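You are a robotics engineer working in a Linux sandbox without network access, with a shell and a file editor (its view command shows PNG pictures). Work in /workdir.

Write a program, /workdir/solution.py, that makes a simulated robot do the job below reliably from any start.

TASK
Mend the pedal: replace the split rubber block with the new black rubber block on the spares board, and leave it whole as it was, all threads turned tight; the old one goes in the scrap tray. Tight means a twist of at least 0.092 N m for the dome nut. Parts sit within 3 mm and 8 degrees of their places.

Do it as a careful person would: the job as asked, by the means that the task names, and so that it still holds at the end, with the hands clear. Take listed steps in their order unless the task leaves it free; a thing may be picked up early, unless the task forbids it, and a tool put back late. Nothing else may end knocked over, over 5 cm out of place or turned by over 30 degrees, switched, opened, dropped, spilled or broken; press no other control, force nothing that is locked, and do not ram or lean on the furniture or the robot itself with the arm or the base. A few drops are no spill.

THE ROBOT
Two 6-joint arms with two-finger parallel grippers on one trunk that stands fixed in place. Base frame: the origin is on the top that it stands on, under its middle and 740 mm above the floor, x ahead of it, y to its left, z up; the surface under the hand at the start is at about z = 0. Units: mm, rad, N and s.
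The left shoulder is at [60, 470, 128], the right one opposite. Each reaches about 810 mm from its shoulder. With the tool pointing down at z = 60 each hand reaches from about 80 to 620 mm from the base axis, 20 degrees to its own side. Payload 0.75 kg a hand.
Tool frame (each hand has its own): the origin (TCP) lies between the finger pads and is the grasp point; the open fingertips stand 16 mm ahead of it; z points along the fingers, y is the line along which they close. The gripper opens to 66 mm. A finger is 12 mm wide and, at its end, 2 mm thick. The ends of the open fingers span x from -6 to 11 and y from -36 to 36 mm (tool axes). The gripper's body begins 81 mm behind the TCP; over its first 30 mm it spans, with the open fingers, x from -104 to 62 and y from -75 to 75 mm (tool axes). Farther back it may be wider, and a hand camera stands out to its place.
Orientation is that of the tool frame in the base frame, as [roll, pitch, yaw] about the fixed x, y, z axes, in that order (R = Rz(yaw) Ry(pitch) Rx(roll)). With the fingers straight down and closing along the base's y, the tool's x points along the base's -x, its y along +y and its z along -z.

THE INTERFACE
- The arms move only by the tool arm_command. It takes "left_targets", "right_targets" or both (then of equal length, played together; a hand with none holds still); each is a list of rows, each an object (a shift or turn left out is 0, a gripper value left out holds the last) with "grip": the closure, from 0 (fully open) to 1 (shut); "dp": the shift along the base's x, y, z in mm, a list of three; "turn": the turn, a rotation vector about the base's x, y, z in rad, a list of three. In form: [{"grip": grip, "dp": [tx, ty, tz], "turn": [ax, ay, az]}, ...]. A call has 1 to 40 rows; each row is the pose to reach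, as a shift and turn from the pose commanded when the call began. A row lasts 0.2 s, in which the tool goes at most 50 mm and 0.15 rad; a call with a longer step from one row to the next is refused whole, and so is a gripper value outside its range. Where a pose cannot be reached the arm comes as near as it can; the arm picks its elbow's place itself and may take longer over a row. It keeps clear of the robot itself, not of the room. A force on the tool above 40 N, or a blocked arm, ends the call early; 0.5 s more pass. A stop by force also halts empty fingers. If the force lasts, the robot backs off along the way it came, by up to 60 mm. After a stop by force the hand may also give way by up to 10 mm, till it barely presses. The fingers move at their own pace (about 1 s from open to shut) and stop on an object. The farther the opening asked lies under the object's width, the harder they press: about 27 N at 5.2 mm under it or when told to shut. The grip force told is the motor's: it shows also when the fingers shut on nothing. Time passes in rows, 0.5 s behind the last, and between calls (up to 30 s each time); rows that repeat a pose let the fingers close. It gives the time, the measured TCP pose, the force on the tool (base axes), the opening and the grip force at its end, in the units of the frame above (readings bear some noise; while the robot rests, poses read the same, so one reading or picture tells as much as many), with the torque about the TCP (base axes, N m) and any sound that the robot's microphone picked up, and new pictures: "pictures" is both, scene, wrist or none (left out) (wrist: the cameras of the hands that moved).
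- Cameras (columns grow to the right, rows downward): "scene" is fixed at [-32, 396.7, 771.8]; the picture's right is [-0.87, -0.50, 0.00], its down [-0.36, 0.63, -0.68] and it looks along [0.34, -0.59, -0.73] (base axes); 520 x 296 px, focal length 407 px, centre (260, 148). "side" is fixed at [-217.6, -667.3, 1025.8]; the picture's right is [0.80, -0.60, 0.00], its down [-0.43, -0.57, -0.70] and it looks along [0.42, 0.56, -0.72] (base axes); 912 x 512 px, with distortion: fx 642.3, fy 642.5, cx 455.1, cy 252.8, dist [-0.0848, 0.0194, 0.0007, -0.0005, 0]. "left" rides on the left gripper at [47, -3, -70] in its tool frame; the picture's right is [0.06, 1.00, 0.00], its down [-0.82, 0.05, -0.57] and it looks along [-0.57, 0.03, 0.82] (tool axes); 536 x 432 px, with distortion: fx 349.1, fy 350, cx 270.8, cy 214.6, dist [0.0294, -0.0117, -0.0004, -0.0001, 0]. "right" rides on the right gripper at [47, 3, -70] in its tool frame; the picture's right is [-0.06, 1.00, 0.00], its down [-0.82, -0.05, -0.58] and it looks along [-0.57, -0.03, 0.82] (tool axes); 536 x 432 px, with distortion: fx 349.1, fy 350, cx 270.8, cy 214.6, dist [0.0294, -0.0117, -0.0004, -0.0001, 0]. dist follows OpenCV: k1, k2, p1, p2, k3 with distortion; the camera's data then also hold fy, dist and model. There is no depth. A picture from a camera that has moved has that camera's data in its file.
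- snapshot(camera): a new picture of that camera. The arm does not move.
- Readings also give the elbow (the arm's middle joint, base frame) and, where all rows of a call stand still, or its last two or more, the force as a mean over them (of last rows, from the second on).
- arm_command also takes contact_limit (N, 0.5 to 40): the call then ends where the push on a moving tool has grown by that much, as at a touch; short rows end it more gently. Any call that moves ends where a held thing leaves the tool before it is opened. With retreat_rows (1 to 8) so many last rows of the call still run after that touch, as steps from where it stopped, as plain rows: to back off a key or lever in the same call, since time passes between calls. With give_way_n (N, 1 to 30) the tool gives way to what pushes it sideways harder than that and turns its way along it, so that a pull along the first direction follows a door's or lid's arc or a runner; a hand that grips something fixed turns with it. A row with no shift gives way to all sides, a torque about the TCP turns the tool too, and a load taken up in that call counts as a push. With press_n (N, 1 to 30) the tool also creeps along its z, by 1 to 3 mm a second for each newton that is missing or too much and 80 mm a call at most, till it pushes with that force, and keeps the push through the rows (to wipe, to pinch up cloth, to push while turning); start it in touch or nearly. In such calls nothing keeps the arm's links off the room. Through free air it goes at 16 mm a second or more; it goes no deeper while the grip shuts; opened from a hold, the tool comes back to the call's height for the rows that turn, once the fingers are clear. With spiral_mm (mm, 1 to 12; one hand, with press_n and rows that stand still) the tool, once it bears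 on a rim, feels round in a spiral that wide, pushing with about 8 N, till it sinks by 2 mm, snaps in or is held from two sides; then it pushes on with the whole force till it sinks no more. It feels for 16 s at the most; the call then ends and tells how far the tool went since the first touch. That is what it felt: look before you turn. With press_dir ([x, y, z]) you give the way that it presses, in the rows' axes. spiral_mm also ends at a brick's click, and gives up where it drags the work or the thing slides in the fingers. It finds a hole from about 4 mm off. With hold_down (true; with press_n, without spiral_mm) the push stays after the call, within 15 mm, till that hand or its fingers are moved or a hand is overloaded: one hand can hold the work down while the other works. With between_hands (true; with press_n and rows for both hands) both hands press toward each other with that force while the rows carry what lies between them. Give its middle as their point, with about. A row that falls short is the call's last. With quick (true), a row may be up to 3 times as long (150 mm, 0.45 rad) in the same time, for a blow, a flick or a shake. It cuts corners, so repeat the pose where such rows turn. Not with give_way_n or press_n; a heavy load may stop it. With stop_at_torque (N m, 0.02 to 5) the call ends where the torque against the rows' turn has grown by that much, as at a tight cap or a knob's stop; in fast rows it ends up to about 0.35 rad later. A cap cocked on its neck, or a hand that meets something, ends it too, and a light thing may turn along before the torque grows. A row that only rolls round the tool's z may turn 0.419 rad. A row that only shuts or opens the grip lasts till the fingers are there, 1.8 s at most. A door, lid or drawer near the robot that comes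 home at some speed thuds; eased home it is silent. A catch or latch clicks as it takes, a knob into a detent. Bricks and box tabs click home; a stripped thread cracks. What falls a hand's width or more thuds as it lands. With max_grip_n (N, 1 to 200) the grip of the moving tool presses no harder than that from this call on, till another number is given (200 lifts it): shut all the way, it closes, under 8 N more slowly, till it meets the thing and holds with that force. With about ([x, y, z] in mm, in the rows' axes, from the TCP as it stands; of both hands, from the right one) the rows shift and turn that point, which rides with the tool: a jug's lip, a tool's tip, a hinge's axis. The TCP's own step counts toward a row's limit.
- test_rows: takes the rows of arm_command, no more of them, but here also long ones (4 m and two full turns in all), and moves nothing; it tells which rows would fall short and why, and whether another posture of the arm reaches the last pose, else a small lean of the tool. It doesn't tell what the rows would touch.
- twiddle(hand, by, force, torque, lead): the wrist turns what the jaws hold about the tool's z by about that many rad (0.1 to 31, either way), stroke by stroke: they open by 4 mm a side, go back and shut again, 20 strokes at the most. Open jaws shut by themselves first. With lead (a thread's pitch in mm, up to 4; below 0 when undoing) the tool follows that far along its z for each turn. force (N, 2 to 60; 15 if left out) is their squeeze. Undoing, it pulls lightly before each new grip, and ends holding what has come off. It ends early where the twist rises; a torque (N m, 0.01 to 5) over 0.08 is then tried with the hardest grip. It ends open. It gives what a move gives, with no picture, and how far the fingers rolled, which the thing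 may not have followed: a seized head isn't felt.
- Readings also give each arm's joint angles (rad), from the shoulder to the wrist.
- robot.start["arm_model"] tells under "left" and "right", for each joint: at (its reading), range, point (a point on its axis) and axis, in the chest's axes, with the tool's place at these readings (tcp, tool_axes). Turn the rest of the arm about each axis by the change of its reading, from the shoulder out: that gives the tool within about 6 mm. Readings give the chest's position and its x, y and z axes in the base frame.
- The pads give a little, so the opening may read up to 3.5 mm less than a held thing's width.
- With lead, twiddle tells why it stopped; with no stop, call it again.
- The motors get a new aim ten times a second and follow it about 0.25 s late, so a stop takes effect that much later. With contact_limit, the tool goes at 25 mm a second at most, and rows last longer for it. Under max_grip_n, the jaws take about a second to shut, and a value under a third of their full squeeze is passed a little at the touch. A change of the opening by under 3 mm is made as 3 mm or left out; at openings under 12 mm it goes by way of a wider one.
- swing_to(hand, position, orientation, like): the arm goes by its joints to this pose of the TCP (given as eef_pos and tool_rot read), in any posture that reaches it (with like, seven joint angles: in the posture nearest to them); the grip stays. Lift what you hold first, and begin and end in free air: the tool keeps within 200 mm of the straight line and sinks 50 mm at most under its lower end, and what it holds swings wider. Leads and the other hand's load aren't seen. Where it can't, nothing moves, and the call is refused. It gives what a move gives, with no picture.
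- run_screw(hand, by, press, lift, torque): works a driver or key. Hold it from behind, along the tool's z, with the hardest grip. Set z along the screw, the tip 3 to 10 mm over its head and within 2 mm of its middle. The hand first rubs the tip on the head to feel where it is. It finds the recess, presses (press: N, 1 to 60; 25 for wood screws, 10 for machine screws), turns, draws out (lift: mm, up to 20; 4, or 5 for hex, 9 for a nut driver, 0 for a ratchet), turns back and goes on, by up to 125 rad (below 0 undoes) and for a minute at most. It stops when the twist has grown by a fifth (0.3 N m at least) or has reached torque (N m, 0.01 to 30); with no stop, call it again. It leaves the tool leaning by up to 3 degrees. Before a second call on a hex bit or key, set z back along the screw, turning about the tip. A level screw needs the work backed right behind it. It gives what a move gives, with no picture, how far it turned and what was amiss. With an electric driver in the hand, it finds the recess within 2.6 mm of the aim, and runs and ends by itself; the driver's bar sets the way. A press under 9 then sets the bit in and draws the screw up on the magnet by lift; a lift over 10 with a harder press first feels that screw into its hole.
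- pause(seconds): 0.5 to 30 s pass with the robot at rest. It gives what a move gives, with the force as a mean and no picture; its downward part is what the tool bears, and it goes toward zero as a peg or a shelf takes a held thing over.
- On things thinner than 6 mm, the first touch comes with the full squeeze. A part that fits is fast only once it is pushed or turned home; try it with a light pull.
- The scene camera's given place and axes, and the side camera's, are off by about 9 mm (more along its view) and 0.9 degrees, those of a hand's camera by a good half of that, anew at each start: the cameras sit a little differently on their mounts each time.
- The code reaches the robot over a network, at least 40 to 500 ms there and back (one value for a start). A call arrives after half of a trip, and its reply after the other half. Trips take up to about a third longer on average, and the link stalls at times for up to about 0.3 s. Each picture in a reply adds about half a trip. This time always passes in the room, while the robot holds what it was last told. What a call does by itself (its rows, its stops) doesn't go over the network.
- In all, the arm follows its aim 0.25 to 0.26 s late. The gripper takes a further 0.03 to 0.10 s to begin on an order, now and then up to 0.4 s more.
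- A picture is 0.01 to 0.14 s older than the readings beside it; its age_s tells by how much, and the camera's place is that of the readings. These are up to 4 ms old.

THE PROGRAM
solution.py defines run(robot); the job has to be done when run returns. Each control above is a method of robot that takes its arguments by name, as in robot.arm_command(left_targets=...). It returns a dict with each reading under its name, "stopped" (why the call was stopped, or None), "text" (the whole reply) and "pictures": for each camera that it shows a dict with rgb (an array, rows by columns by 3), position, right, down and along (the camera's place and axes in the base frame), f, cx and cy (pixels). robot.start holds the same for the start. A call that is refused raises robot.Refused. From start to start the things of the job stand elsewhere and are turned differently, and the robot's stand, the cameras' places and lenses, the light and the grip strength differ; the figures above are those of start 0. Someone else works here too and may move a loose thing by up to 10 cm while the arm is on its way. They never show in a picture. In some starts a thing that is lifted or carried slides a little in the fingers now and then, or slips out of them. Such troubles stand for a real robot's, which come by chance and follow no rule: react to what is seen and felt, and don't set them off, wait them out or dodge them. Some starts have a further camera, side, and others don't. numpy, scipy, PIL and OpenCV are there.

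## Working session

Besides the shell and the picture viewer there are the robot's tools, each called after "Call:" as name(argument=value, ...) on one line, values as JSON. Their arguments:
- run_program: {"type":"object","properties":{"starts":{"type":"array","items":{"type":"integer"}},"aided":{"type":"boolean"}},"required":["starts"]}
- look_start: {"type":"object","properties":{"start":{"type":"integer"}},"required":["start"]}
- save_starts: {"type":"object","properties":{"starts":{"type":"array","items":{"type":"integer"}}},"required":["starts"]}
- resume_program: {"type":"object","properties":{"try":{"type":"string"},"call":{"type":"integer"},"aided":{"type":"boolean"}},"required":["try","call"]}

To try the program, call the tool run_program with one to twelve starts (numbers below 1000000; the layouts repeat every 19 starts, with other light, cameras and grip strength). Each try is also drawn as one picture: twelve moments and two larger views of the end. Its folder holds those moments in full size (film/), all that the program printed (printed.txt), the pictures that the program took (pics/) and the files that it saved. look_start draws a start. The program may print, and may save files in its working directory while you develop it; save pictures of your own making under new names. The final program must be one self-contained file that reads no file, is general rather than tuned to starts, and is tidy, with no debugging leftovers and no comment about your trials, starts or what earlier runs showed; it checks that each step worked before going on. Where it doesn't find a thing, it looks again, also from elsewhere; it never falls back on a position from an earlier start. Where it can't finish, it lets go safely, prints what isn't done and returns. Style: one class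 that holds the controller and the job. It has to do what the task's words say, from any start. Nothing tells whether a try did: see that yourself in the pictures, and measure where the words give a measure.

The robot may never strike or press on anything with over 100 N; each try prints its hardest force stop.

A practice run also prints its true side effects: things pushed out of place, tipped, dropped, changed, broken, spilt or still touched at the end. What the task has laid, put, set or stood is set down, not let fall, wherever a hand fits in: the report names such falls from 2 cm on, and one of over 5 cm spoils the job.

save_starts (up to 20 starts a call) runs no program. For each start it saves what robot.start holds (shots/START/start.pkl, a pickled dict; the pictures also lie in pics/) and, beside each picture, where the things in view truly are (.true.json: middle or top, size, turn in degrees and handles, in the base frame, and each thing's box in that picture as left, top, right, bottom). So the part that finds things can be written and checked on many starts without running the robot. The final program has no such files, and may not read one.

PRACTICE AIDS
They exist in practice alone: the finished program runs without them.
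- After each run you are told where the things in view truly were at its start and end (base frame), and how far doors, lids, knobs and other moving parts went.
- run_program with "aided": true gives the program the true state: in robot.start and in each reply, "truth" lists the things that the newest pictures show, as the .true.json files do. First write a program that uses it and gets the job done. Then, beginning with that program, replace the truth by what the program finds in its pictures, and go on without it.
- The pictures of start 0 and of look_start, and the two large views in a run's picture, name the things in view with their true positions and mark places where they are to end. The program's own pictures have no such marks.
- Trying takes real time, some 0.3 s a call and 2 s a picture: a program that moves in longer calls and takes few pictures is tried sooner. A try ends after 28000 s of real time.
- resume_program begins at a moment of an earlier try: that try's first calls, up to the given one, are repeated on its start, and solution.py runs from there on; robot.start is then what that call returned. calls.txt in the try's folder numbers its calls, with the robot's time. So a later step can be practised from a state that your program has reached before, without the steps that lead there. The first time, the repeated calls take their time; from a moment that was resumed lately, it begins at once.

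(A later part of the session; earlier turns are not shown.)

```bash
cd /workdir/my && sed -n 1,420p core.py
```

```text
import itertools
from types import SimpleNamespace as Record

import cv2
import numpy as np
from numpy.linalg import inv, norm
from scipy.ndimage import gaussian_filter1d
from scipy.optimize import least_squares
from scipy.spatial import ConvexHull
from scipy.spatial.transform import Rotation

# ---------------------------------------------------------------- poses (4 x 4; mm, rad)

X, Y, Z = np.eye(3)
PI = np.pi


def turn(vector):
    return cv2.Rodrigues(np.asarray(vector, float))[0]


def rotvec(R):
    return Rotation.from_matrix(R).as_rotvec()


def frame(p=(0, 0, 0), R=np.eye(3)):
    T = np.eye(4)
    T[:3, :3], T[:3, 3] = R, p
    return T


def flat(x=0, y=0, z=0, yaw=0):
    return frame((x, y, z), turn(Z * yaw))


def spun(axis, angle):
    return frame(R=turn(axis * angle))


def carry(T, points):
    return np.asarray(points, float) @ T[:3, :3].T + T[:3, 3]


def twist(x):
    return frame(x[:3], turn(x[3:]))


def untwist(T):
    return np.r_[T[:3, 3], rotvec(T[:3, :3])]


def gap(A, B):
    """Shift and turn, in base axes, that take pose B to pose A."""
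    return np.r_[A[:3, 3] - B[:3, 3], rotvec(A[:3, :3] @ B[:3, :3].T)]


def yaw_of(T):
    return np.arctan2(T[1, 0], T[0, 0])


def wrap(angle, period=2 * PI):
    return (angle + period / 2) % period - period / 2


def facing(T, like):
    """A pose, or the one turned half round on the spot, whichever is more like another."""
    return T if like is None or T[:3, 0] @ like[:3, 0] >= 0 else frame(T[:3, 3], turn(Z * PI) @ T[:3, :3])


def between(A, B, share):
    step = gap(B, A) * share
    return frame(A[:3, 3] + step[:3], turn(step[3:]) @ A[:3, :3])


def pointing_down(p, yaw=0., lean=0.):
    """A tool pose with the fingers down, turned by yaw and leant about the closing line."""
    return frame(p, turn(Z * yaw) @ np.diag([-1., 1, -1]) @ turn(Y * lean))


# ---------------------------------------------------------------- the arm

SHOULDER = np.array([60., 470, 128])
MIRROR = {'left': np.array([-1, 1, 1, -1, 1, -1.]), 'right': np.ones(6)}
UPPER_ARM, FOREARM, HAND, LONGEST = np.array([59.7, 0, 300]), 300., 199.7, 594.
LOWEST = np.array([-2.9, -1.7, .36, -2.9, .25, -2.95])
HIGHEST = np.array([2.9, 1.17, 3., 2.9, 2.12, 2.95])
DEAD_BAND = np.array([.003, .016, .006, .003, .004, .004])


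def forward(shoulder, q):
    T = frame(shoulder)
    shifts = (0 * Z, 0 * Z, UPPER_ARM, FOREARM * Z, 0 * Z, 0 * Z)
    for axis, shift, angle in zip((Z, Y, Y, Z, Y, Z), shifts, q):
        T = T @ frame(shift, turn(axis * angle))
    return T @ frame(HAND * Z)


def backward(shoulder, T, roll=0.):
    """Joint angles for a tool pose (elbow up, last joint nearest to roll), or None."""
    wrist = T[:3, 3] - HAND * T[:3, 2] - shoulder
    upper, span = norm(UPPER_ARM), norm(wrist)
    bend = (span ** 2 - upper ** 2 - FOREARM ** 2) / (2 * upper * FOREARM)
    if abs(bend) >= 1:
        return None
    bend, crank = np.arccos(bend), np.arctan2(UPPER_ARM[0], UPPER_ARM[2])
    waist = np.arctan2(wrist[1], wrist[0])
    lift = (np.arctan2(norm(wrist[:2]), wrist[2]) - crank
            - np.arctan2(FOREARM * np.sin(bend), upper + FOREARM * np.cos(bend)))
    R = (turn(Z * waist) @ turn(Y * (lift + bend + crank))).T @ T[:3, :3]
    return np.array([waist, lift, bend + crank, np.arctan2(R[1, 2], R[0, 2]),
                     np.arccos(np.clip(R[2, 2], -1, 1)),
                     roll + wrap(np.arctan2(R[2, 1], -R[2, 0]) - roll)])


def reach_for(shoulder, T, roll=0., most=1.2):
    """Joint angles for a tool pose; at arm's length the tool leans as much as it has to."""
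    out = T[:3, 3] - shoulder
    axis = np.cross(out, Z) / norm(out[:2])
    for lean in np.arange(0, most + .001, .004):
        R = turn(axis * lean) @ T[:3, :3]
        if norm(out - HAND * R[:, 2]) < LONGEST:
            return backward(shoulder, frame(T[:3, 3], R), roll)
    return None


# ---------------------------------------------------------------- shapes: lists of convex solids

def solid(points, tone='any', creases=True, cut=None):
    """The hull of the points. Its tone says how its outline stands out in a picture.

    cut: a height at which it is only cut off, and has no edges.
    """
    points = np.asarray(points, float)
    hull = ConvexHull(points)
    planes = hull.equations
    edges = [(np.delete(corners, k), (planes[i], planes[j]))
             for i, (corners, beside) in enumerate(zip(hull.simplices, hull.neighbors))
             for k, j in enumerate(beside) if j > i and planes[i, :3] @ planes[j, :3] < .9999]
    edges = [edge for edge in edges if (points[edge[0], 2] != cut).any()]
    ends, faces = (np.array(column) for column in zip(*edges))
    sharp = ((faces[:, 0, :3] * faces[:, 1, :3]).sum(1) < .9) & creases
    return Record(points=points, ends=ends, faces=faces, sharp=sharp, tone=tone,
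                  planes=np.unique(planes.round(5), axis=0))


def placed(T, shape):
    back = inv(T)
    return [Record(points=carry(T, s.points), ends=s.ends, faces=s.faces @ back, sharp=s.sharp,
                   tone=s.tone, planes=s.planes @ back) for s in shape]


def apart(shape, other):
    """A lower bound of the distance between two shapes."""
    def beyond(a, b):
        return (b.points @ a.planes[:, :3].T + a.planes[:, 3]).min(0).max()
    return min((max(beyond(a, b), beyond(b, a)) for a in shape for b in other), default=np.inf)


def box(length, width, z0, z1, x=0., y=0.):
    return [(x + a * length / 2, y + b * width / 2, z)
            for a in (-1, 1) for b in (-1, 1) for z in (z0, z1)]


def lathe(rings, sides=16):
    angles = (np.arange(sides) + .5) * 2 * PI / sides
    return [(r * np.cos(a), r * np.sin(a), z) for r, z in rings for a in angles]


TIP = 16.2
FINGER = np.array([(8.47, -.05, TIP), (8.47, 1.52, TIP), (-1.51, -.05, TIP), (-1.51, 1.52, TIP),
                   (14.49, 2.98, -14), (14.49, 14.94, -14), (-12.38, 2.98, -14), (-12.38, 14.94, -14)])
FINGER_END = [[solid(FINGER * (1, side, 1), 'dark', False, -14)] for side in (-1, 1)]
FINGER_WHOLE = [[solid(np.vstack([FINGER[:4], FINGER[:4] + 2.2 * (FINGER[4:] - FINGER[:4])])
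                       * (1, side, 1))] for side in (-1, 1)]
FINGER_BASE = [[solid(box(56, 22, -70, -42, y=18 * side))] for side in (-1, 1)]
GRIPPER = [solid(points) for points in (box(44, 150, -95, -70, x=4), box(64, 28, -92, -67, x=31),
                                        box(128, 60, -138, -95, x=-50), box(84, 84, -240, -130))]


def fingers(width, halves=FINGER_WHOLE):
    return placed(flat(y=-width / 2), halves[0]) + placed(flat(y=width / 2), halves[1])


def hand_body(width):
    return GRIPPER + fingers(width, FINGER_BASE)


POLE = [solid(lathe([(56, 0), (56, 85)], 8)), solid(lathe([(32, 85), (32, 900)], 8))]
ARM_FEET = [solid(lathe([(75, 0), (75, 250)], 8) + SHOULDER * (1, side, 0)) for side in (-1, 1)]
TABLE = [solid(box(3000, 3000, -300, 0))]

# The pedal's frame stands on the table under its middle, with x along the row of rods.
RODS, BLOCK_SEAT, PLATE_SEAT, NUT_SEAT, NUT_FREE, ROD_TOP = 34., 88., 121., 124., 130.2, 134.
FAR_EDGE = 520.
HOLDER = [solid(box(128.8, 98.8, 0, 35), 'blue')]
FRAME = [solid(box(100, 32, 35, ROD_TOP))]
SPINDLE = [solid(lathe([(7.6, 124.4), (3.9, 134)]))]
ROD_PAIR = [solid(lathe([(3, 55), (3, ROD_TOP - .8), (2.3, ROD_TOP)]) + X * x, cut=55) for x in (RODS, -RODS)]
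BLOCK, SPLIT_BLOCK = ([solid(box(24, 24, -29.5, 29.5) + box(20, 20, -33, 33), tone, False)]
                      for tone in ('dark', 'grey'))
PLATE = [solid(points, 'grey') for points in (box(93.4, 26.4, 0, 3.4), box(35.7, 1.4, 0, 10.7, y=-13.8),
                                              box(35.7, 1.4, 0, 10.7, y=13.8))]
NUT = placed(spun(Z, PI / 6), [solid(lathe([(6.95, 0), (6.95, 10.5)], 6), 'copper'),
                               solid(lathe([(5.6, 10.5), (3.05, 15.5)]), 'copper', False),
                               solid(lathe([(3.2, -.1), (3.1, .5)]), 'dark', False, .5)])
TRAY = [solid(box(150, 120, 0, 30), 'red')]
TRAY_WALLS = [solid(points) for side in (-1, 1)
              for points in (box(6, 120, 0, 30, x=72 * side), box(150, 6, 0, 30, y=57 * side))]
BOARD = [solid(box(180, 140, 0, 12))]
LEAFLET, LEAFLET_WITH_MARGIN = ([solid(box(193, width, 0, 1, x=96.5) + box(2, width, 264, 265, x=96.5))]
                                for width in (420, 460))


# ---------------------------------------------------------------- fitting shapes to pictures

def make_view(picture):
    """A picture without distortion, with its camera."""
    rgb, f = picture['rgb'], picture['f']
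    K = np.array([[f, 0, picture['cx']], [0, f, picture['cy']], [0, 0, 1]])
    if 'dist' in picture:
        lens = K.copy()
        lens[1, 1] = picture['fy']
        maps = cv2.initUndistortRectifyMap(lens, np.asarray(picture['dist'], float), None, K,
                                           rgb.shape[1::-1], cv2.CV_32FC1)
        rgb = cv2.remap(rgb, *maps, cv2.INTER_CUBIC, borderMode=cv2.BORDER_REPLICATE)
    axes = np.array([picture['right'], picture['down'], picture['along']]).T
    return Record(rgb=rgb, f=f, centre=K[:2, 2] - .5, size=np.array(rgb.shape[1::-1]),
                  camera=frame(picture['position'], Rotation.from_matrix(axes).as_matrix()))


def pixels(view, P):
    return P[..., :2] / np.maximum(P[..., 2:], 1e-3) * view.f + view.centre


def hidden(P, shape, margin=0.):
    """Which points (camera frame) lie behind a solid of the shape."""
    behind = np.zeros(len(P), bool)
    for s in shape:
        slope = P @ s.planes[:, :3].T
        slope[np.abs(slope) < 1e-9] = 1e-9
        t = (margin - .03 - s.planes[:, 3]) / slope
        behind |= np.where(slope < 0, t, 0).max(1) < np.minimum(np.where(slope > 0, t, 1).min(1), 1)
    return behind


def outline(view, shape, cover=(), step=4.):
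    """Points along the visible edges of a shape (camera frame), with their outward normals."""
    rows = []
    for k, s in enumerate(shape):
        front = s.faces[:, :, 3] > 0
        rim = front[:, 0] != front[:, 1]
        A, B = s.points[s.ends[:, 0]], s.points[s.ends[:, 1]]
        use = (rim | (front.all(1) & s.sharp)) & (A[:, 2] > 8) & (B[:, 2] > 8)
        A, B, rim = A[use], B[use], rim[use]
        along = pixels(view, B) - pixels(view, A)
        length = norm(along, axis=1) + 1e-9
        count = np.clip(np.round(length / step), 1, 200).astype(int)
        edge = np.repeat(np.arange(len(count)), count)
        t = (np.arange(count.sum()) - np.repeat(np.cumsum(count) - count, count) + .5) / count[edge]
        P = A[edge] + t[:, None] * (B - A)[edge]
        N = (along[:, ::-1] * (1, -1) / length[:, None])[edge]
        N *= np.sign((N * (pixels(view, P) - pixels(view, s.points.mean(0)))).sum(1))[:, None]
        rows.append(np.c_[P, N, (length / count / step)[edge], rim[edge], np.full(len(edge), k)])
    rows = np.vstack(rows)
    uv = pixels(view, rows[:, :3])
    rows = rows[((uv > 3) & (uv < view.size - 4)).all(1)]
    rows = rows[~hidden(rows[:, :3], shape) & ~hidden(rows[:, :3], cover, .8)]
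    part = rows[:, 7].astype(int)
    tone = np.where(rows[:, 6] > 0, np.array([s.tone for s in shape])[part], 'any')
    return Record(P=rows[:, :3], uv=pixels(view, rows[:, :3]), N=rows[:, 3:5], weight=rows[:, 5],
                  part=part, tone=tone)


def edges_across(view, line, reach):
    """Offsets and strengths (0 to 1) of the picture's edges across each point of an outline."""
    step = max(.5, reach / 20)
    offsets = np.arange(-reach, reach + step / 2, step)
    profile, rgb = 0, view.rgb.astype(np.float32)
    for aside in (-1.5, 0, 1.5):
        at = (line.uv + aside * line.N[:, ::-1] * (1, -1))[:, None] + offsets[:, None] * line.N[:, None]
        profile = profile + cv2.remap(rgb, at.astype(np.float32), None, cv2.INTER_LINEAR,
                                      borderMode=cv2.BORDER_REPLICATE) / 3
    blur = max(.7 / step, .8)
    slope = gaussian_filter1d(profile, blur, axis=1, order=1, mode='nearest') * blur * 2.5
    level = gaussian_filter1d(profile, 3 * blur, axis=1, mode='nearest')
    copper = np.maximum(slope / (level + 12) @ (-1, 0, 1), 0)
    slope /= level.mean(2, keepdims=True) + 30
    r = norm(slope, axis=2) / 1.7
    r[line.tone == 'copper'] = copper[line.tone == 'copper']
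    for tone, colour in (('blue', (1, 0, -1)), ('dark', (1 / 3, 1 / 3, 1 / 3))):
        r[line.tone == tone] = np.maximum(slope[line.tone == tone] @ colour, 0)
    before, r, after = r[:, :-2], r[:, 1:-1], r[:, 2:]
    fine = np.clip(.5 * (before - after) / np.minimum(before - 2 * r + after, -1e-9), -1, 1)
    return offsets[1:-1] + fine * step, ((r >= before) & (r > after)) * r ** 2 / (r ** 2 + .12 ** 2)


def fit(view, shape, pose, spread, cover=(), reaches=(10, 6, 3, 3), expected=None):
    """Moves a shape from pose till its edges lie on those of the picture.

    spread: how far (3 shifts, 3 turns, in the shape's own axes) it may be from the expected pose.
    """
    to_camera = inv(view.camera)
    T, T0 = to_camera @ pose, to_camera @ (pose if expected is None else expected)
    cover = placed(to_camera, cover)
    prior = np.diag(1 / np.asarray(spread, float) ** 2)
    for reach in reaches:
        line = outline(view, placed(T, shape), cover)
        if len(line.P) < 6:
            return Record(pose=pose, score=0., length=0., info=np.zeros((6, 6)))
        offsets, strength = edges_across(view, line, reach + 2)
        M = carry(inv(T), line.P)
        for sigma in np.geomspace(reach * .6, max(reach * .2, .6), 6):
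            P = carry(T, M)
            off = offsets - ((pixels(view, P) - line.uv) * line.N).sum(1)[:, None]
            pull = strength * np.exp(-.5 * (off / sigma) ** 2)
            total = pull.sum(1)
            weight = line.weight * total / (total + .3) / (2 * sigma) ** 2
            G = np.c_[line.N, -(line.N * P[:, :2]).sum(1) / P[:, 2]] * (view.f / P[:, 2:]) @ T[:3, :3]
            J = np.c_[G, np.cross(M, G)]
            info = J.T @ (J * weight[:, None])
            drive = J.T @ (weight * (pull * off).sum(1) / (total + 1e-9)) - prior @ untwist(inv(T0) @ T)
            T = T @ twist(np.linalg.solve(info + prior, drive))
    hits = (strength * np.exp(-.5 * off ** 2)).max(1)
    return Record(pose=view.camera @ T, score=hits @ line.weight / line.weight.sum(),
                  length=line.weight.sum(), info=info)


# ---------------------------------------------------------------- finding things by their colour

def painted(view, shape):
    """The pixels that a shape covers."""
    image = np.zeros(view.rgb.shape[:2], np.uint8)
    to_camera = inv(view.camera)
    for s in shape:
        P = carry(to_camera, s.points)
        P = P[P[:, 2] > 5]
        if len(P) > 2:
            corners = np.round(np.clip(pixels(view, P), -3e4, 3e4) * 8).astype(np.int32)
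            cv2.fillConvexPoly(image, cv2.convexHull(corners), 1, shift=3)
    return image > 0


def grown(mask, by):
    return cv2.dilate(mask.astype(np.uint8), np.ones((2 * by + 1,) * 2, np.uint8)) > 0


def ground(view, uv, height):
    """Where a pixel's ray comes down to a height."""
    ray = view.camera[:3, :3] @ np.r_[(uv - view.centre) / view.f, 1]
    return view.camera[:3, 3] + ray * (height - view.camera[2, 3]) / min(ray[2], -.1)


def tints(view):
    """Each pixel's redness, yellowness and lightness."""
    level = np.log(cv2.GaussianBlur(view.rgb, (0, 0), 1) + np.float32(8))
    return np.dstack([level[..., 0] - level[..., 1], level[..., 1] - level[..., 2], level.mean(2)])


def wood_tint(pictures, guess=(.27, .37, 4.8), radii=(.18, .13, .1)):
    """The tint of the table's wood in a camera's pictures: the commonest one near a guess."""
    samples = np.vstack([picture[::6, ::6].reshape(-1, 3) for picture in pictures])
    for radius in radii:
        near = samples[(norm(samples[:, :2] - guess[:2], axis=1) < radius) & (samples[:, 2] > 3.9)]
        if len(near) > 300:
            guess = np.median(near, axis=0)
    return guess


def colours(view):
    """Masks of the colours that tell the things apart, measured against the table's wood."""
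    picture = tints(view)
    red, yellow, light = cv2.split(picture - np.float32(wood_tint([picture], view.arm.wood, (.07,))))
    blue, scarlet = (red + yellow < -.56) & (yellow < -.28), (red - 1.2 * yellow > .42) & (yellow < -.06)
    return {'wood': (np.hypot(red, yellow) < .14) & (light > -.7),
            'blue': blue & (light > -1),
            'red': scarlet & (light > -1),
            'any blue': blue,
            'any red': scarlet | (red > .45) & (yellow < .05),
            'dark': light < np.where(yellow < -.2, -.55, -.75),
            'grey': (red + yellow < -.22) | (yellow < -.15) & (red < .2),
            'copper': ~grown(~grown((red > .1) & (yellow > np.maximum(red - .28, -.1)) & (light > -1.5), 2), 2),
            'white': (np.hypot(red + .18, yellow + .24) < .11) & (light > -.1)}


def filled(view, shape, cover):
    """The share of a shape's uncovered pixels that have its colour."""
    part = painted(view, shape) & ~painted(view, cover)
    return (part & colours(view)[shape[0].tone]).sum() / (part.sum() + 1)


def patches(view, tone, cover):
    """The uncovered pixels, those with a tone, and those of the plain tops that things may stand on."""
    masks = colours(view)
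    clear = ~grown(painted(view, [s for s in cover if s.tone not in ('blue', 'red')]), 3)
    own, plain = masks[tone], masks['wood']
    for base in (s for s in cover if s.tone in ('blue', 'red')):
        top = painted(view, [Record(points=base.points[base.points[:, 2] > base.points[:, 2].mean()])])
        clear &= ~grown(painted(view, [base]), 3) | ~grown(~top, 3)
        bare = top & masks['any ' + base.tone]
        own, plain = own & ~bare, plain | bare
    return Record(tone=tone, clear=clear, own=own & clear, plain=plain)


def slide(view, masks, shape, T, rounds):
    """Slides a shape over the table onto the patch of its colour, and rates how well it fills it."""
    body = np.vstack([s.points for s in shape if s.tone == masks.tone])
    middle = body.mean(0)
    window = middle + (body - middle) * 1.25 + np.sign(body - middle) * 4

    def shown(*parts):
        return painted(view, [Record(points=carry(T, points)) for points in parts])

    def centre(patch):
        m = cv2.moments(patch.view(np.uint8), True)
        return ground(view, np.array([m['m10'], m['m01']]) / m['m00'], carry(T, middle)[2])

    for left in range(rounds, -1, -1):
        seen = masks.clear & ~shown(*(s.points for s in shape if s.tone != masks.tone))
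        expected, around = shown(body) & seen, shown(window) & seen
        patch = around & masks.own
```

```bash
cd /workdir/my && sed -n 420,523p core.py; sed -n 1,330p job.py
```

```text
        patch = around & masks.own
        if not expected.any() or not patch.any():
            return Record(pose=T, overlap=0., share=0.)
        if left:
            T = frame((centre(patch) - centre(expected)) * (1, 1, 0)) @ T
    ring = around & ~expected
    alone = min(1, 4 * (ring & masks.plain).sum() / (ring.sum() + 1))
    return Record(pose=T, overlap=alone * (expected & patch).sum() / (expected | patch).sum(),
                  share=expected.sum() / area_of(view, carry(T, body)))


def area_of(view, points):
    uv = pixels(view, carry(inv(view.camera), points))
    return cv2.contourArea(cv2.convexHull(uv.astype(np.float32))) + 1


def on_table(spot):
    """Whether a spot is on the part of the table where the work lies, away from the arms' feet."""
    x, y = spot[0], abs(spot[1])
    return -100 < x < FAR_EDGE and y < 480 and np.hypot(x - SHOULDER[0], y - SHOULDER[1]) > 150


def match(view, shape, rests, cover):
    """Poses on the table in which a shape fills a patch of its first solid's colour, the best first.

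    rests: the ways in which it may stand, as poses over the origin.
    """
    masks, found = patches(view, shape[0].tone, cover), []
    _, _, stats, centres = cv2.connectedComponentsWithStats(grown(masks.own, 1).view(np.uint8))
    for k, rest in itertools.product(np.argsort(-stats[1:, 4])[:12] + 1, rests):
        points = carry(rest, shape[0].points)
        spot = ground(view, centres[k], points[:, 2].mean()) * (1, 1, 0)
        if on_table(spot) and .15 < stats[k, 4] / area_of(view, points + spot) < 3:
            best = max((slide(view, masks, shape, flat(*spot, yaw) @ rest, 2) for yaw in np.arange(0, PI, PI / 8)),
                       key=lambda m: m.overlap)
            for step in (PI / 16, PI / 32):
                T = best.pose
                best = max((slide(view, masks, shape, frame(T[:3, 3], turn(Z * a) @ T[:3, :3]), 2)
                            for a in (-step, 0, step)), key=lambda m: m.overlap)
            found.append(best)
    least = .3 if masks.tone == 'copper' else .5
    return sorted((m for m in found if m.share > .3 and m.overlap > least), key=lambda m: -m.overlap)


# ---------------------------------------------------------------- a plan of the table

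CELL = 4.
CELLS = np.stack(np.meshgrid(np.arange(40, 640, CELL), np.arange(-440, 480, CELL), [0.], indexing='ij'),
                 -1)[:, :, 0]


def cell_of(points):
    cells = np.clip(((points - CELLS[0, 0]) / CELL).round().astype(int), 0, np.array(CELLS.shape) - 1)
    return cells[..., 0], cells[..., 1]


def table_plan(views, covers):
    """For each cell of the table, the share of the pictures that show there wood, paper and an edge."""
    counts = np.zeros((4,) + CELLS.shape[:2], np.float32)
    for view, cover in zip(views, covers):
        masks, clear = colours(view), ~grown(painted(view, cover), 4)
        light = np.log(cv2.GaussianBlur(view.rgb, (0, 0), 1).mean(2) + 8)
        edges = grown(np.abs(light - cv2.GaussianBlur(light, (0, 0), 3)) > .06, 2)
        P = carry(inv(view.camera), CELLS)
        near = (P[..., 2] > 0) & (norm(P, axis=2) < 640)
        uv = pixels(view, P).astype(np.float32)
        for count, mask in zip(counts, (masks['wood'], masks['white'], edges, clear)):
            count += near * cv2.remap((mask & clear).view(np.uint8), uv, None, cv2.INTER_NEAREST)
    wood, paper, edges = counts[:3] / np.maximum(counts[3], 1)
    return Record(wood=wood, paper=paper, edges=edges)


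def leaflet_on(plan):
    """The pose of the standing leaflet: the foot line of the largest patch of paper."""
    paper = (plan.paper > .4) & (plan.wood < .25)
    paper = cv2.morphologyEx(paper.view(np.uint8), cv2.MORPH_OPEN, np.ones((2, 2), np.uint8))
    count, labels, stats, _ = cv2.connectedComponentsWithStats(grown(paper, 2).view(np.uint8))
    if count < 2 or stats[1:, 4].max() * CELL ** 2 < 15000:
        return None
    points = CELLS[(labels == 1 + np.argmax(stats[1:, 4])) & (paper > 0)]

    def depth(yaw):
        behind = points @ turn(Z * yaw)[:, 0]
        return behind.mean() - np.percentile(behind, 3)

    T = spun(Z, min(np.arange(-.5, .5, .02), key=depth))
    points = carry(inv(T), points)
    foot = np.percentile(points[:, 0], 2)
    return T @ flat(foot, np.percentile(points[points[:, 0] < foot + 40, 1], (1, 99)).mean())


def board_on(plan):
    """The pose of the spares board: a rectangle of edges round plain wood."""
    edges = plan.edges * (cv2.blur(plan.wood, (5, 5)) > .6)
    around = np.mgrid[-32:33, -32:33].transpose(1, 2, 0) * CELL
    best = .25, None
    for yaw in np.arange(0, PI, PI / 60):
        out = (np.abs(around @ turn(Z * yaw)[:2, :2]) - (90, 70)).max(2)
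        rim, inside = (np.float32(m / m.sum()) for m in (np.abs(out) < 5, out < -12))
        score = (cv2.filter2D(edges, -1, rim - inside, borderType=cv2.BORDER_CONSTANT)
                 * cv2.filter2D(plan.wood, -1, inside, borderType=cv2.BORDER_CONSTANT))
        if score.max() > best[0]:
            best = score.max(), flat(*CELLS.reshape(-1, 3)[np.argmax(score)], yaw)
    return best[1]
from core import *

# ---------------------------------------------------------------- the job

USUAL_ERRORS = np.array([.03, .02, .02, .04, .03, .03, 4, 4, 4, .008, .008, .008])
SIGHT = np.array([-.4, 0, .917])
HEX, PITCH = PI / 3, 1.
TIGHT = .15  # N m as read at the wrist: the 0.092 that is asked for, plus the reading's noise and friction

# How a part is held, in its own frame: the fingers close along y, on a width of `across` that is `squashed` to
# that share, and their tips pass the point at height `pinch` by `depth`; when it is upside down, the point
# `under`. Its foot lies at height `foot`. `twins` are the turns that make no difference to it, `sides` the
# further ones by which a grasp may differ, and `makeshifts` those that will do where there is little room.
NUT_HOLD = Record(across=12, squashed=1, opening=22, pinch=6., under=(0, 0, 5), depth=3., foot=0.,
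                  twins=[spun(Z, k * HEX) for k in range(6)], sides=[flat()],
                  makeshifts=[spun(Z, -.35), spun(Z, .35)])
PLATE_HOLD = Record(across=28, squashed=1, opening=41, pinch=6.5, under=(-27, 0, 3), depth=3.5, foot=0.,
                    twins=[flat()], sides=[flat(), spun(Z, PI)], makeshifts=[flat(-10), flat(10)])
BLOCK_HOLD = Record(across=24, squashed=.955, opening=40, pinch=18., under=None, depth=10., foot=-33.,
                    twins=[spun(Z, k * PI / 2) @ spun(X, end) for k in range(4) for end in (0, PI)],
                    sides=[flat()], makeshifts=[])

# The ways in which things may rest on a level top, the upright one first.
NUT_RESTS = [flat(), flat(z=15.5) @ spun(X, PI), flat(z=6) @ spun(Y, PI / 2) @ flat(z=-7, yaw=PI / 2)]
PLATE_RESTS = [flat(), flat(z=10.7) @ spun(X, PI)]
BLOCK_RESTS = [flat(z=33), flat(z=12) @ spun(Y, PI / 2)]


def sighting(view, found, shift, angle):
    """A fit as a measurement in its camera's frame, no surer than that shift and angle."""
    spread = inv(found.info + np.eye(6) * 1e-4) + np.diag([shift ** 2] * 3 + [angle ** 2] * 3)
    return Record(view=view, back=inv(found.pose) @ view.camera, weight=np.linalg.cholesky(inv(spread)).T)


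class PedalJob:
    def __init__(self, robot):
        self.robot, self.reading = robot, robot.start
        self.arms = []
        for name, side in (('left', 1), ('right', -1)):
            arm = Record(name=name, side=side, shoulder=SHOULDER * (1, side, 1),
                         offsets=np.zeros(6), play=np.zeros(6), load=None, finger_fits=[], wood=None)
            read = self.motors(arm)[1]
            arm.aim = self.motors(arm)[0]
            arm.mount = arm.stated_mount = inv(read) @ make_view(robot.start['pictures'][name]).camera
            self.arms.append(arm)
        self.views, self.pedal_fits, self.pedal = [], [], flat()
        self.things = []
        self.holder = self.add('holder', HOLDER + SPINDLE + ROD_PAIR, flat())
        self.plate = self.add('end plate', PLATE, flat(z=PLATE_SEAT), PLATE_HOLD, PLATE_RESTS)
        self.nuts = [self.add(name, NUT, flat(x, 0, NUT_SEAT, PI / 2), NUT_HOLD, NUT_RESTS)
                     for name, x in (('first dome nut', RODS), ('second dome nut', -RODS))]
        self.old, self.kept = (self.add(name, SPLIT_BLOCK, flat(x, z=BLOCK_SEAT), BLOCK_HOLD, BLOCK_RESTS)
                               for name, x in (('split block', RODS), ('sound block', -RODS)))
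        self.new = self.add('new block', BLOCK, None, BLOCK_HOLD, BLOCK_RESTS)
        self.new.seat = self.old.seat
        for nut in self.nuts:
            nut.seat = flat(nut.pose[0, 3], z=NUT_FREE)
        self.tray = self.add('scrap tray', TRAY)
        self.leaflet, self.board = self.add('leaflet', LEAFLET_WITH_MARGIN), self.add('spares board', BOARD)
        self.pedal_found, self.free, self.tries = False, None, 0
        self.dice = np.random.default_rng(0)

    @property
    def doubt(self):
        """Grows when a step keeps failing: things may then lie askew, and other grasps and spots are tried."""
        return max(0, self.tries - 1)

    def note(self, *words):
        pass

    # ------------------------------------------------------------ what is where

    def add(self, name, shape, seat=None, hold=None, rests=(flat(),)):
        """A thing is `on` the 'table', the 'pedal' or an arm, which its pose is relative to, or not yet found.

        seat: its pose on the pedal, if it begins there. It isn't `sure` when it has to be looked for.
        """
        self.things.append(Record(name=name, shape=shape, hold=hold, rests=rests, seat=seat, pose=seat,
                                  on=None if seat is None else 'pedal', sure=seat is not None))
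        return self.things[-1]

    def holder_of(self, thing):
        return next((arm for arm in self.arms if arm.load is thing), None)

    def where(self, thing):
        if thing.on == 'arm':
            return self.tool(self.holder_of(thing)) @ thing.pose
        return self.pedal @ thing.pose if thing.on == 'pedal' else thing.pose

    def pedal_shape(self, *without):
        return [s for t in self.things if t.on == 'pedal' and not any(t is w for w in without)
                for s in placed(t.pose, t.shape)]

    def scene(self, *without):
        places = ('table', 'pedal') if self.pedal_found else ('table',)
        return POLE + [s for t in self.things if t.on in places and not any(t is w for w in without)
                       for s in placed(self.where(t), t.shape)]

    def obstacles(self, thing):
        """What is in the way of the fingers round a thing: not the top that it stands on."""
        height = self.support(thing.pose[:3, 3], thing) if thing.on == 'table' else 0
        below = self.tray if height == 4 else self.board if height == 12 else thing
        return self.scene(thing, below) + (placed(self.tray.pose, TRAY_WALLS) if height == 4 else [])

    def hand(self, arm):
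        """The hand with what it holds, in the tool's frame."""
        load = placed(arm.load.pose, arm.load.shape) if arm.load else []
        return fingers(self.width(arm)) + hand_body(self.width(arm) if load else 66) + load

    # ------------------------------------------------------------ readings

    def motors(self, arm):
        """The joint angles and the tool's pose as the motors read them."""
        R = Rotation.from_euler('xyz', self.reading[arm.name + '_tool_rot']).as_matrix()
        return (np.delete(self.reading[arm.name + '_joint angles'], 2) * MIRROR[arm.name],
                frame(self.reading[arm.name + '_eef_pos'], R))

    def tool(self, arm, motors=None, offsets=None):
        """Where the tool truly is, as far as the calibration tells."""
        q, read = motors or self.motors(arm)
        offsets = arm.offsets if offsets is None else offsets
        return forward(arm.shoulder, q + offsets) @ inv(forward(arm.shoulder, q)) @ read

    def joints(self, arm):
        q = self.motors(arm)[0] + arm.offsets
        exact = backward(arm.shoulder, self.tool(arm), q[5])
        return q if exact is None else exact

    def width(self, arm):
        return self.reading[arm.name + '_width']

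    def look(self, arm):
        view = make_view(self.robot.snapshot(camera=arm.name)['pictures'][arm.name])
        view.arm, view.motors, view.width = arm, self.motors(arm), self.width(arm)
        view.camera = self.tool(arm) @ arm.mount
        return view

    def fingers_in(self, view):
        return placed(view.camera @ inv(view.arm.mount), fingers(view.width))

    # ------------------------------------------------------------ motion

    def reset(self, arm, q):
        """Swings to a posture, after which the commanded pose is known exactly."""
        T = forward(arm.shoulder, q)
        self.reading = self.robot.swing_to(
            hand=arm.name, position=T[:3, 3].tolist(), like=np.insert(q * MIRROR[arm.name], 2, 0).tolist(),
            orientation=Rotation.from_matrix(T[:3, :3]).as_euler('xyz').tolist())
        arm.aim, arm.play = q, np.zeros(6)

    def follow(self, arm, path, width=None, until=None, **options):
        """Plays joint angles row by row, taking up the dead band of each joint that turns back.

        Tells whether it got to the end. A stop is an error unless its reason holds the words `until`.
        """
        q, aim, play, aims = self.joints(arm), arm.aim, arm.play, []
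        for goal in path:
            pushed = np.clip(play + (goal - q) / .002, -1, 1) * (np.abs(goal - q) > 1e-7)
            aim = np.clip(aim + goal - q + DEAD_BAND * (pushed - play), LOWEST - (0, 0, .06, 0, 0, 0), HIGHEST)
            q, play = goal, pushed
            aims.append(aim)
        arm.play = play
        grip = {} if width is None else {'grip': 1 - width / 66}
        for first in range(0, len(aims), 40):
            start = forward(arm.shoulder, arm.aim)
            steps = [gap(forward(arm.shoulder, aim), start) for aim in aims[first:first + 40]]
            rows = [dict(dp=step[:3].tolist(), turn=step[3:].tolist(), **grip) for step in steps]
            self.reading = self.robot.arm_command(**{arm.name + '_targets': rows}, **options)
            arm.aim = aims[first + len(steps) - 1]
            stopped = self.reading['stopped']
            if stopped and 'the measured one' in stopped:
                arm.aim, arm.play = self.motors(arm)[0], np.zeros(6)
            if stopped and (until is None or until not in stopped):
                raise RuntimeError(f'the {arm.name} arm was stopped: {stopped}')
            if stopped:
                return False
            if 'out of reach' in self.reading['text']:
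                raise RuntimeError(f'the {arm.name} arm fell short')
        return True

    def swing(self, arm, q, goal):
        """Rows from one posture to another, joint by joint."""
        poses = [forward(arm.shoulder, step) for step in np.linspace(q, goal, 5)]
        speed = 4 * np.max([norm(gap(A, B).reshape(2, 3), axis=1) for A, B in zip(poses, poses[1:])], axis=0)
        return list(np.linspace(q, goal, int(max(speed[0] / 22, speed[1] / .1)) + 2)[1:])

    def reach(self, arm, pose, roll=0.):
        q = reach_for(arm.shoulder, pose, roll)
        if q is None:
            raise RuntimeError(f'a place is out of reach of the {arm.name} arm')
        return q

    def line(self, arm, q, pose, step=20.):
        """Rows that take the tool straight from a posture to a pose."""
        start, path = forward(arm.shoulder, q), [q]
        far = norm(gap(pose, start).reshape(2, 3), axis=1)
        for share in np.linspace(0, 1, int(max(far[0] / step, far[1] / .08)) + 2)[1:]:
            path.append(self.reach(arm, between(start, pose, share), path[-1][5]))
        return path[1:]

    def posture(self, arm, pose, lean=0.):
        """The joint angles for a pose, if the arm gets there without leaning by more than that."""
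        q = reach_for(arm.shoulder, pose, most=lean)
        return q if q is not None and self.allowed(arm, q, .05) else None

    def allowed(self, arm, q, margin=0.):
        return (LOWEST + margin < q - arm.offsets).all() and (q - arm.offsets < HIGHEST - margin).all()

    def room(self, arm, path):
        """The least distance of the hand from the table and the things on it, over some postures."""
        hand, scene = self.hand(arm), self.scene() + ARM_FEET + TABLE
        return min(apart(placed(forward(arm.shoulder, q), hand), scene) for q in path)

    def route(self, arm, goal):
        """The lowest way to a posture that keeps clear of everything, or None.

        The hand turns on the way, or if need be at its start, at its end or at home.
        """
        def raised(q, level):
            T = forward(arm.shoulder, q)
            return self.line(arm, q, flat(z=level - T[2, 3]) @ T) if level > T[2, 3] else [q]

        q, home, best = self.joints(arm), self.home(arm), (8, None)
        for way, level in itertools.product(range(4), range(130, 350, 30)):
            if best[0] >= (24 if way < 3 else 14):
                break
            up, down = raised(q, level), raised(goal, level)[::-1] + [goal]
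            turning = [None, up[-1], down[0], home][way]
            stops = up[-1:] + [np.r_[turning[:5], roll] for roll in (q[5], goal[5]) if way] + down[:1]
            across = [row for a, b in zip(stops, stops[1:]) for row in self.swing(arm, a, b)]
            room = min(25, self.room(arm, up[-1:] + across))
            if room > best[0] + 1 and all(self.allowed(arm, row) for row in up[1:] + down):
                best = room, up + up[-1:] + across + down
        return best[1]

    def travel(self, arm, goal, width=None):
        path = self.route(arm, goal)
        if path is None:
            raise RuntimeError(f'the {arm.name} hand has no free way')
        self.follow(arm, path, width)

    def go(self, arm, pose, width=None, step=20., near=.8, tries=4):
        """Goes straight to a pose, and makes up for falling short."""
        for tried in range(1, tries + 3):
            path = self.line(arm, self.joints(arm), pose, step)
            self.follow(arm, path, width)
            off = gap(forward(arm.shoulder, path[-1]), self.tool(arm))
            self.note('go', off * (1, 1, 1, 57, 57, 57), 'lag', ((arm.aim - self.motors(arm)[0]) * 1e3).round())
            if norm(off[:3]) < near and norm(off[3:]) < near / 60 or tried >= tries and norm(off[:3]) < 3.5:
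                break

    def roll(self, q, to, step=.4):
        """Rows that only turn the last joint."""
        return list(np.linspace(q, np.r_[q[:5], to], int(abs(to - q[5]) / step) + 2))

    def grip(self, arm, width, **options):
        self.follow(arm, [self.joints(arm)], width, **options)

    def home(self, arm):
        return backward(arm.shoulder, pointing_down((290, 400 * arm.side, 300), -.3 * arm.side))

    def viewpoints(self, arm, target, distances, room=25):
        """Postures in which the hand's camera has a point in view, ahead of the fingers."""
        for yaw, lean, tilt, distance in itertools.product(np.arange(-PI, PI, PI / 6), (.45, .2, -.1, -.4, -.7),
                                                           (0, -.3, .3), distances):
            R = (pointing_down(target, yaw, lean) @ spun(X, tilt))[:3, :3]
            q = self.posture(arm, frame(target - R @ (arm.mount[:3, 3] + distance * SIGHT), R))
            if q is not None and self.room(arm, [q]) > room:
                yield q

    # ------------------------------------------------------------ calibration

    def fit_fingers(self, view):
        """Finds the fingers in a picture, which tells how the camera sits on its hand."""
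        arm, shape = view.arm, fingers(view.width, FINGER_END)
        expected, spread = view.camera @ inv(arm.stated_mount), (5, 5, 7, .01, .01, .01)
        starts = [view.camera @ inv(arm.mount)]
        if not arm.finger_fits:
            starts += [expected @ flat(x, y, z) for x in (-5, 5) for y in (-5, 5) for z in (-7, 7)]
        best = max((fit(view, shape, T, spread, reaches=(24, 12, 6, 3, 3), expected=expected) for T in starts),
                   key=lambda f: f.score)
        if best.score > .65:
            arm.finger_fits.append(sighting(view, best, .15, .001))
            self.calibrate()

    def calibrate(self):
        """Joint offsets and camera mounts that best explain all fits of the fingers and the pedal."""
        def unpack(x):
            return {arm.name: (part[:6], arm.stated_mount @ twist(part[6:]))
                    for arm, part in zip(self.arms, x[:24].reshape(2, 12))}

        def misfits(x):
            errors, pedal = unpack(x), flat(x[24], x[25], 0, x[26])
            rows = [x[:24] / np.tile(USUAL_ERRORS, 2)]
            for arm in self.arms:
                tool = inv(errors[arm.name][1])
                rows += [s.weight @ untwist(s.back @ tool) for s in arm.finger_fits]
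            for s in self.pedal_fits:
                offsets, mount = errors[s.view.arm.name]
                camera = self.tool(s.view.arm, s.view.motors, offsets) @ mount
                rows.append(s.weight @ untwist(s.back @ inv(camera) @ pedal))
            return np.concatenate(rows)

        start = [np.r_[arm.offsets, untwist(inv(arm.stated_mount) @ arm.mount)] for arm in self.arms]
        start = np.r_[start[0], start[1], self.pedal[:2, 3], yaw_of(self.pedal)]
        scale = np.r_[USUAL_ERRORS, USUAL_ERRORS, 10, 10, .03]
        result = least_squares(lambda step: misfits(start + step * scale), np.zeros(27), loss='soft_l1',
                               f_scale=2., max_nfev=25, ftol=1e-4)
        x = start + result.x * scale
        for arm in self.arms:
            arm.offsets, arm.mount = unpack(x)[arm.name]
        self.pedal = flat(x[24], x[25], 0, x[26])
        for view in self.views:
            view.camera = self.tool(view.arm, view.motors) @ view.arm.mount
        return norm(result.fun[len(result.fun) - 6 * len(self.pedal_fits):].reshape(-1, 6), axis=1)

    def fit_pedal(self, view):
        """The pedal's pose as one picture shows it, or None."""
        shape, cover = self.pedal_shape(), self.fingers_in(view)
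        starts = [self.pedal] + [facing(m.pose, self.pedal) for m in match(view, shape, [flat()], cover)[:2]]
        fits = [fit(view, shape, T, (30, 30, 20, .06, .06, .15), cover, (20, 12, 6, 3, 3)) for T in starts]
        masks = patches(view, 'blue', cover)
        fits = [f for f in fits if f.score > .45 and slide(view, masks, shape, f.pose, 0).overlap > .55]
        return max(fits, key=lambda f: f.score, default=None)

    def learn_arm(self, arm):
        """Looks at the pedal from many sides, and so learns the arm's errors."""
        choice = sorted(self.viewpoints(arm, carry(self.pedal, (0, 0, 80)), (210, 265, 320), 40),
                        key=lambda q: forward(arm.shoulder, q)[2, 2])
        choice = np.array(choice[:max(25, sum(forward(arm.shoulder, q)[2, 2] < -.87 for q in choice))])
```

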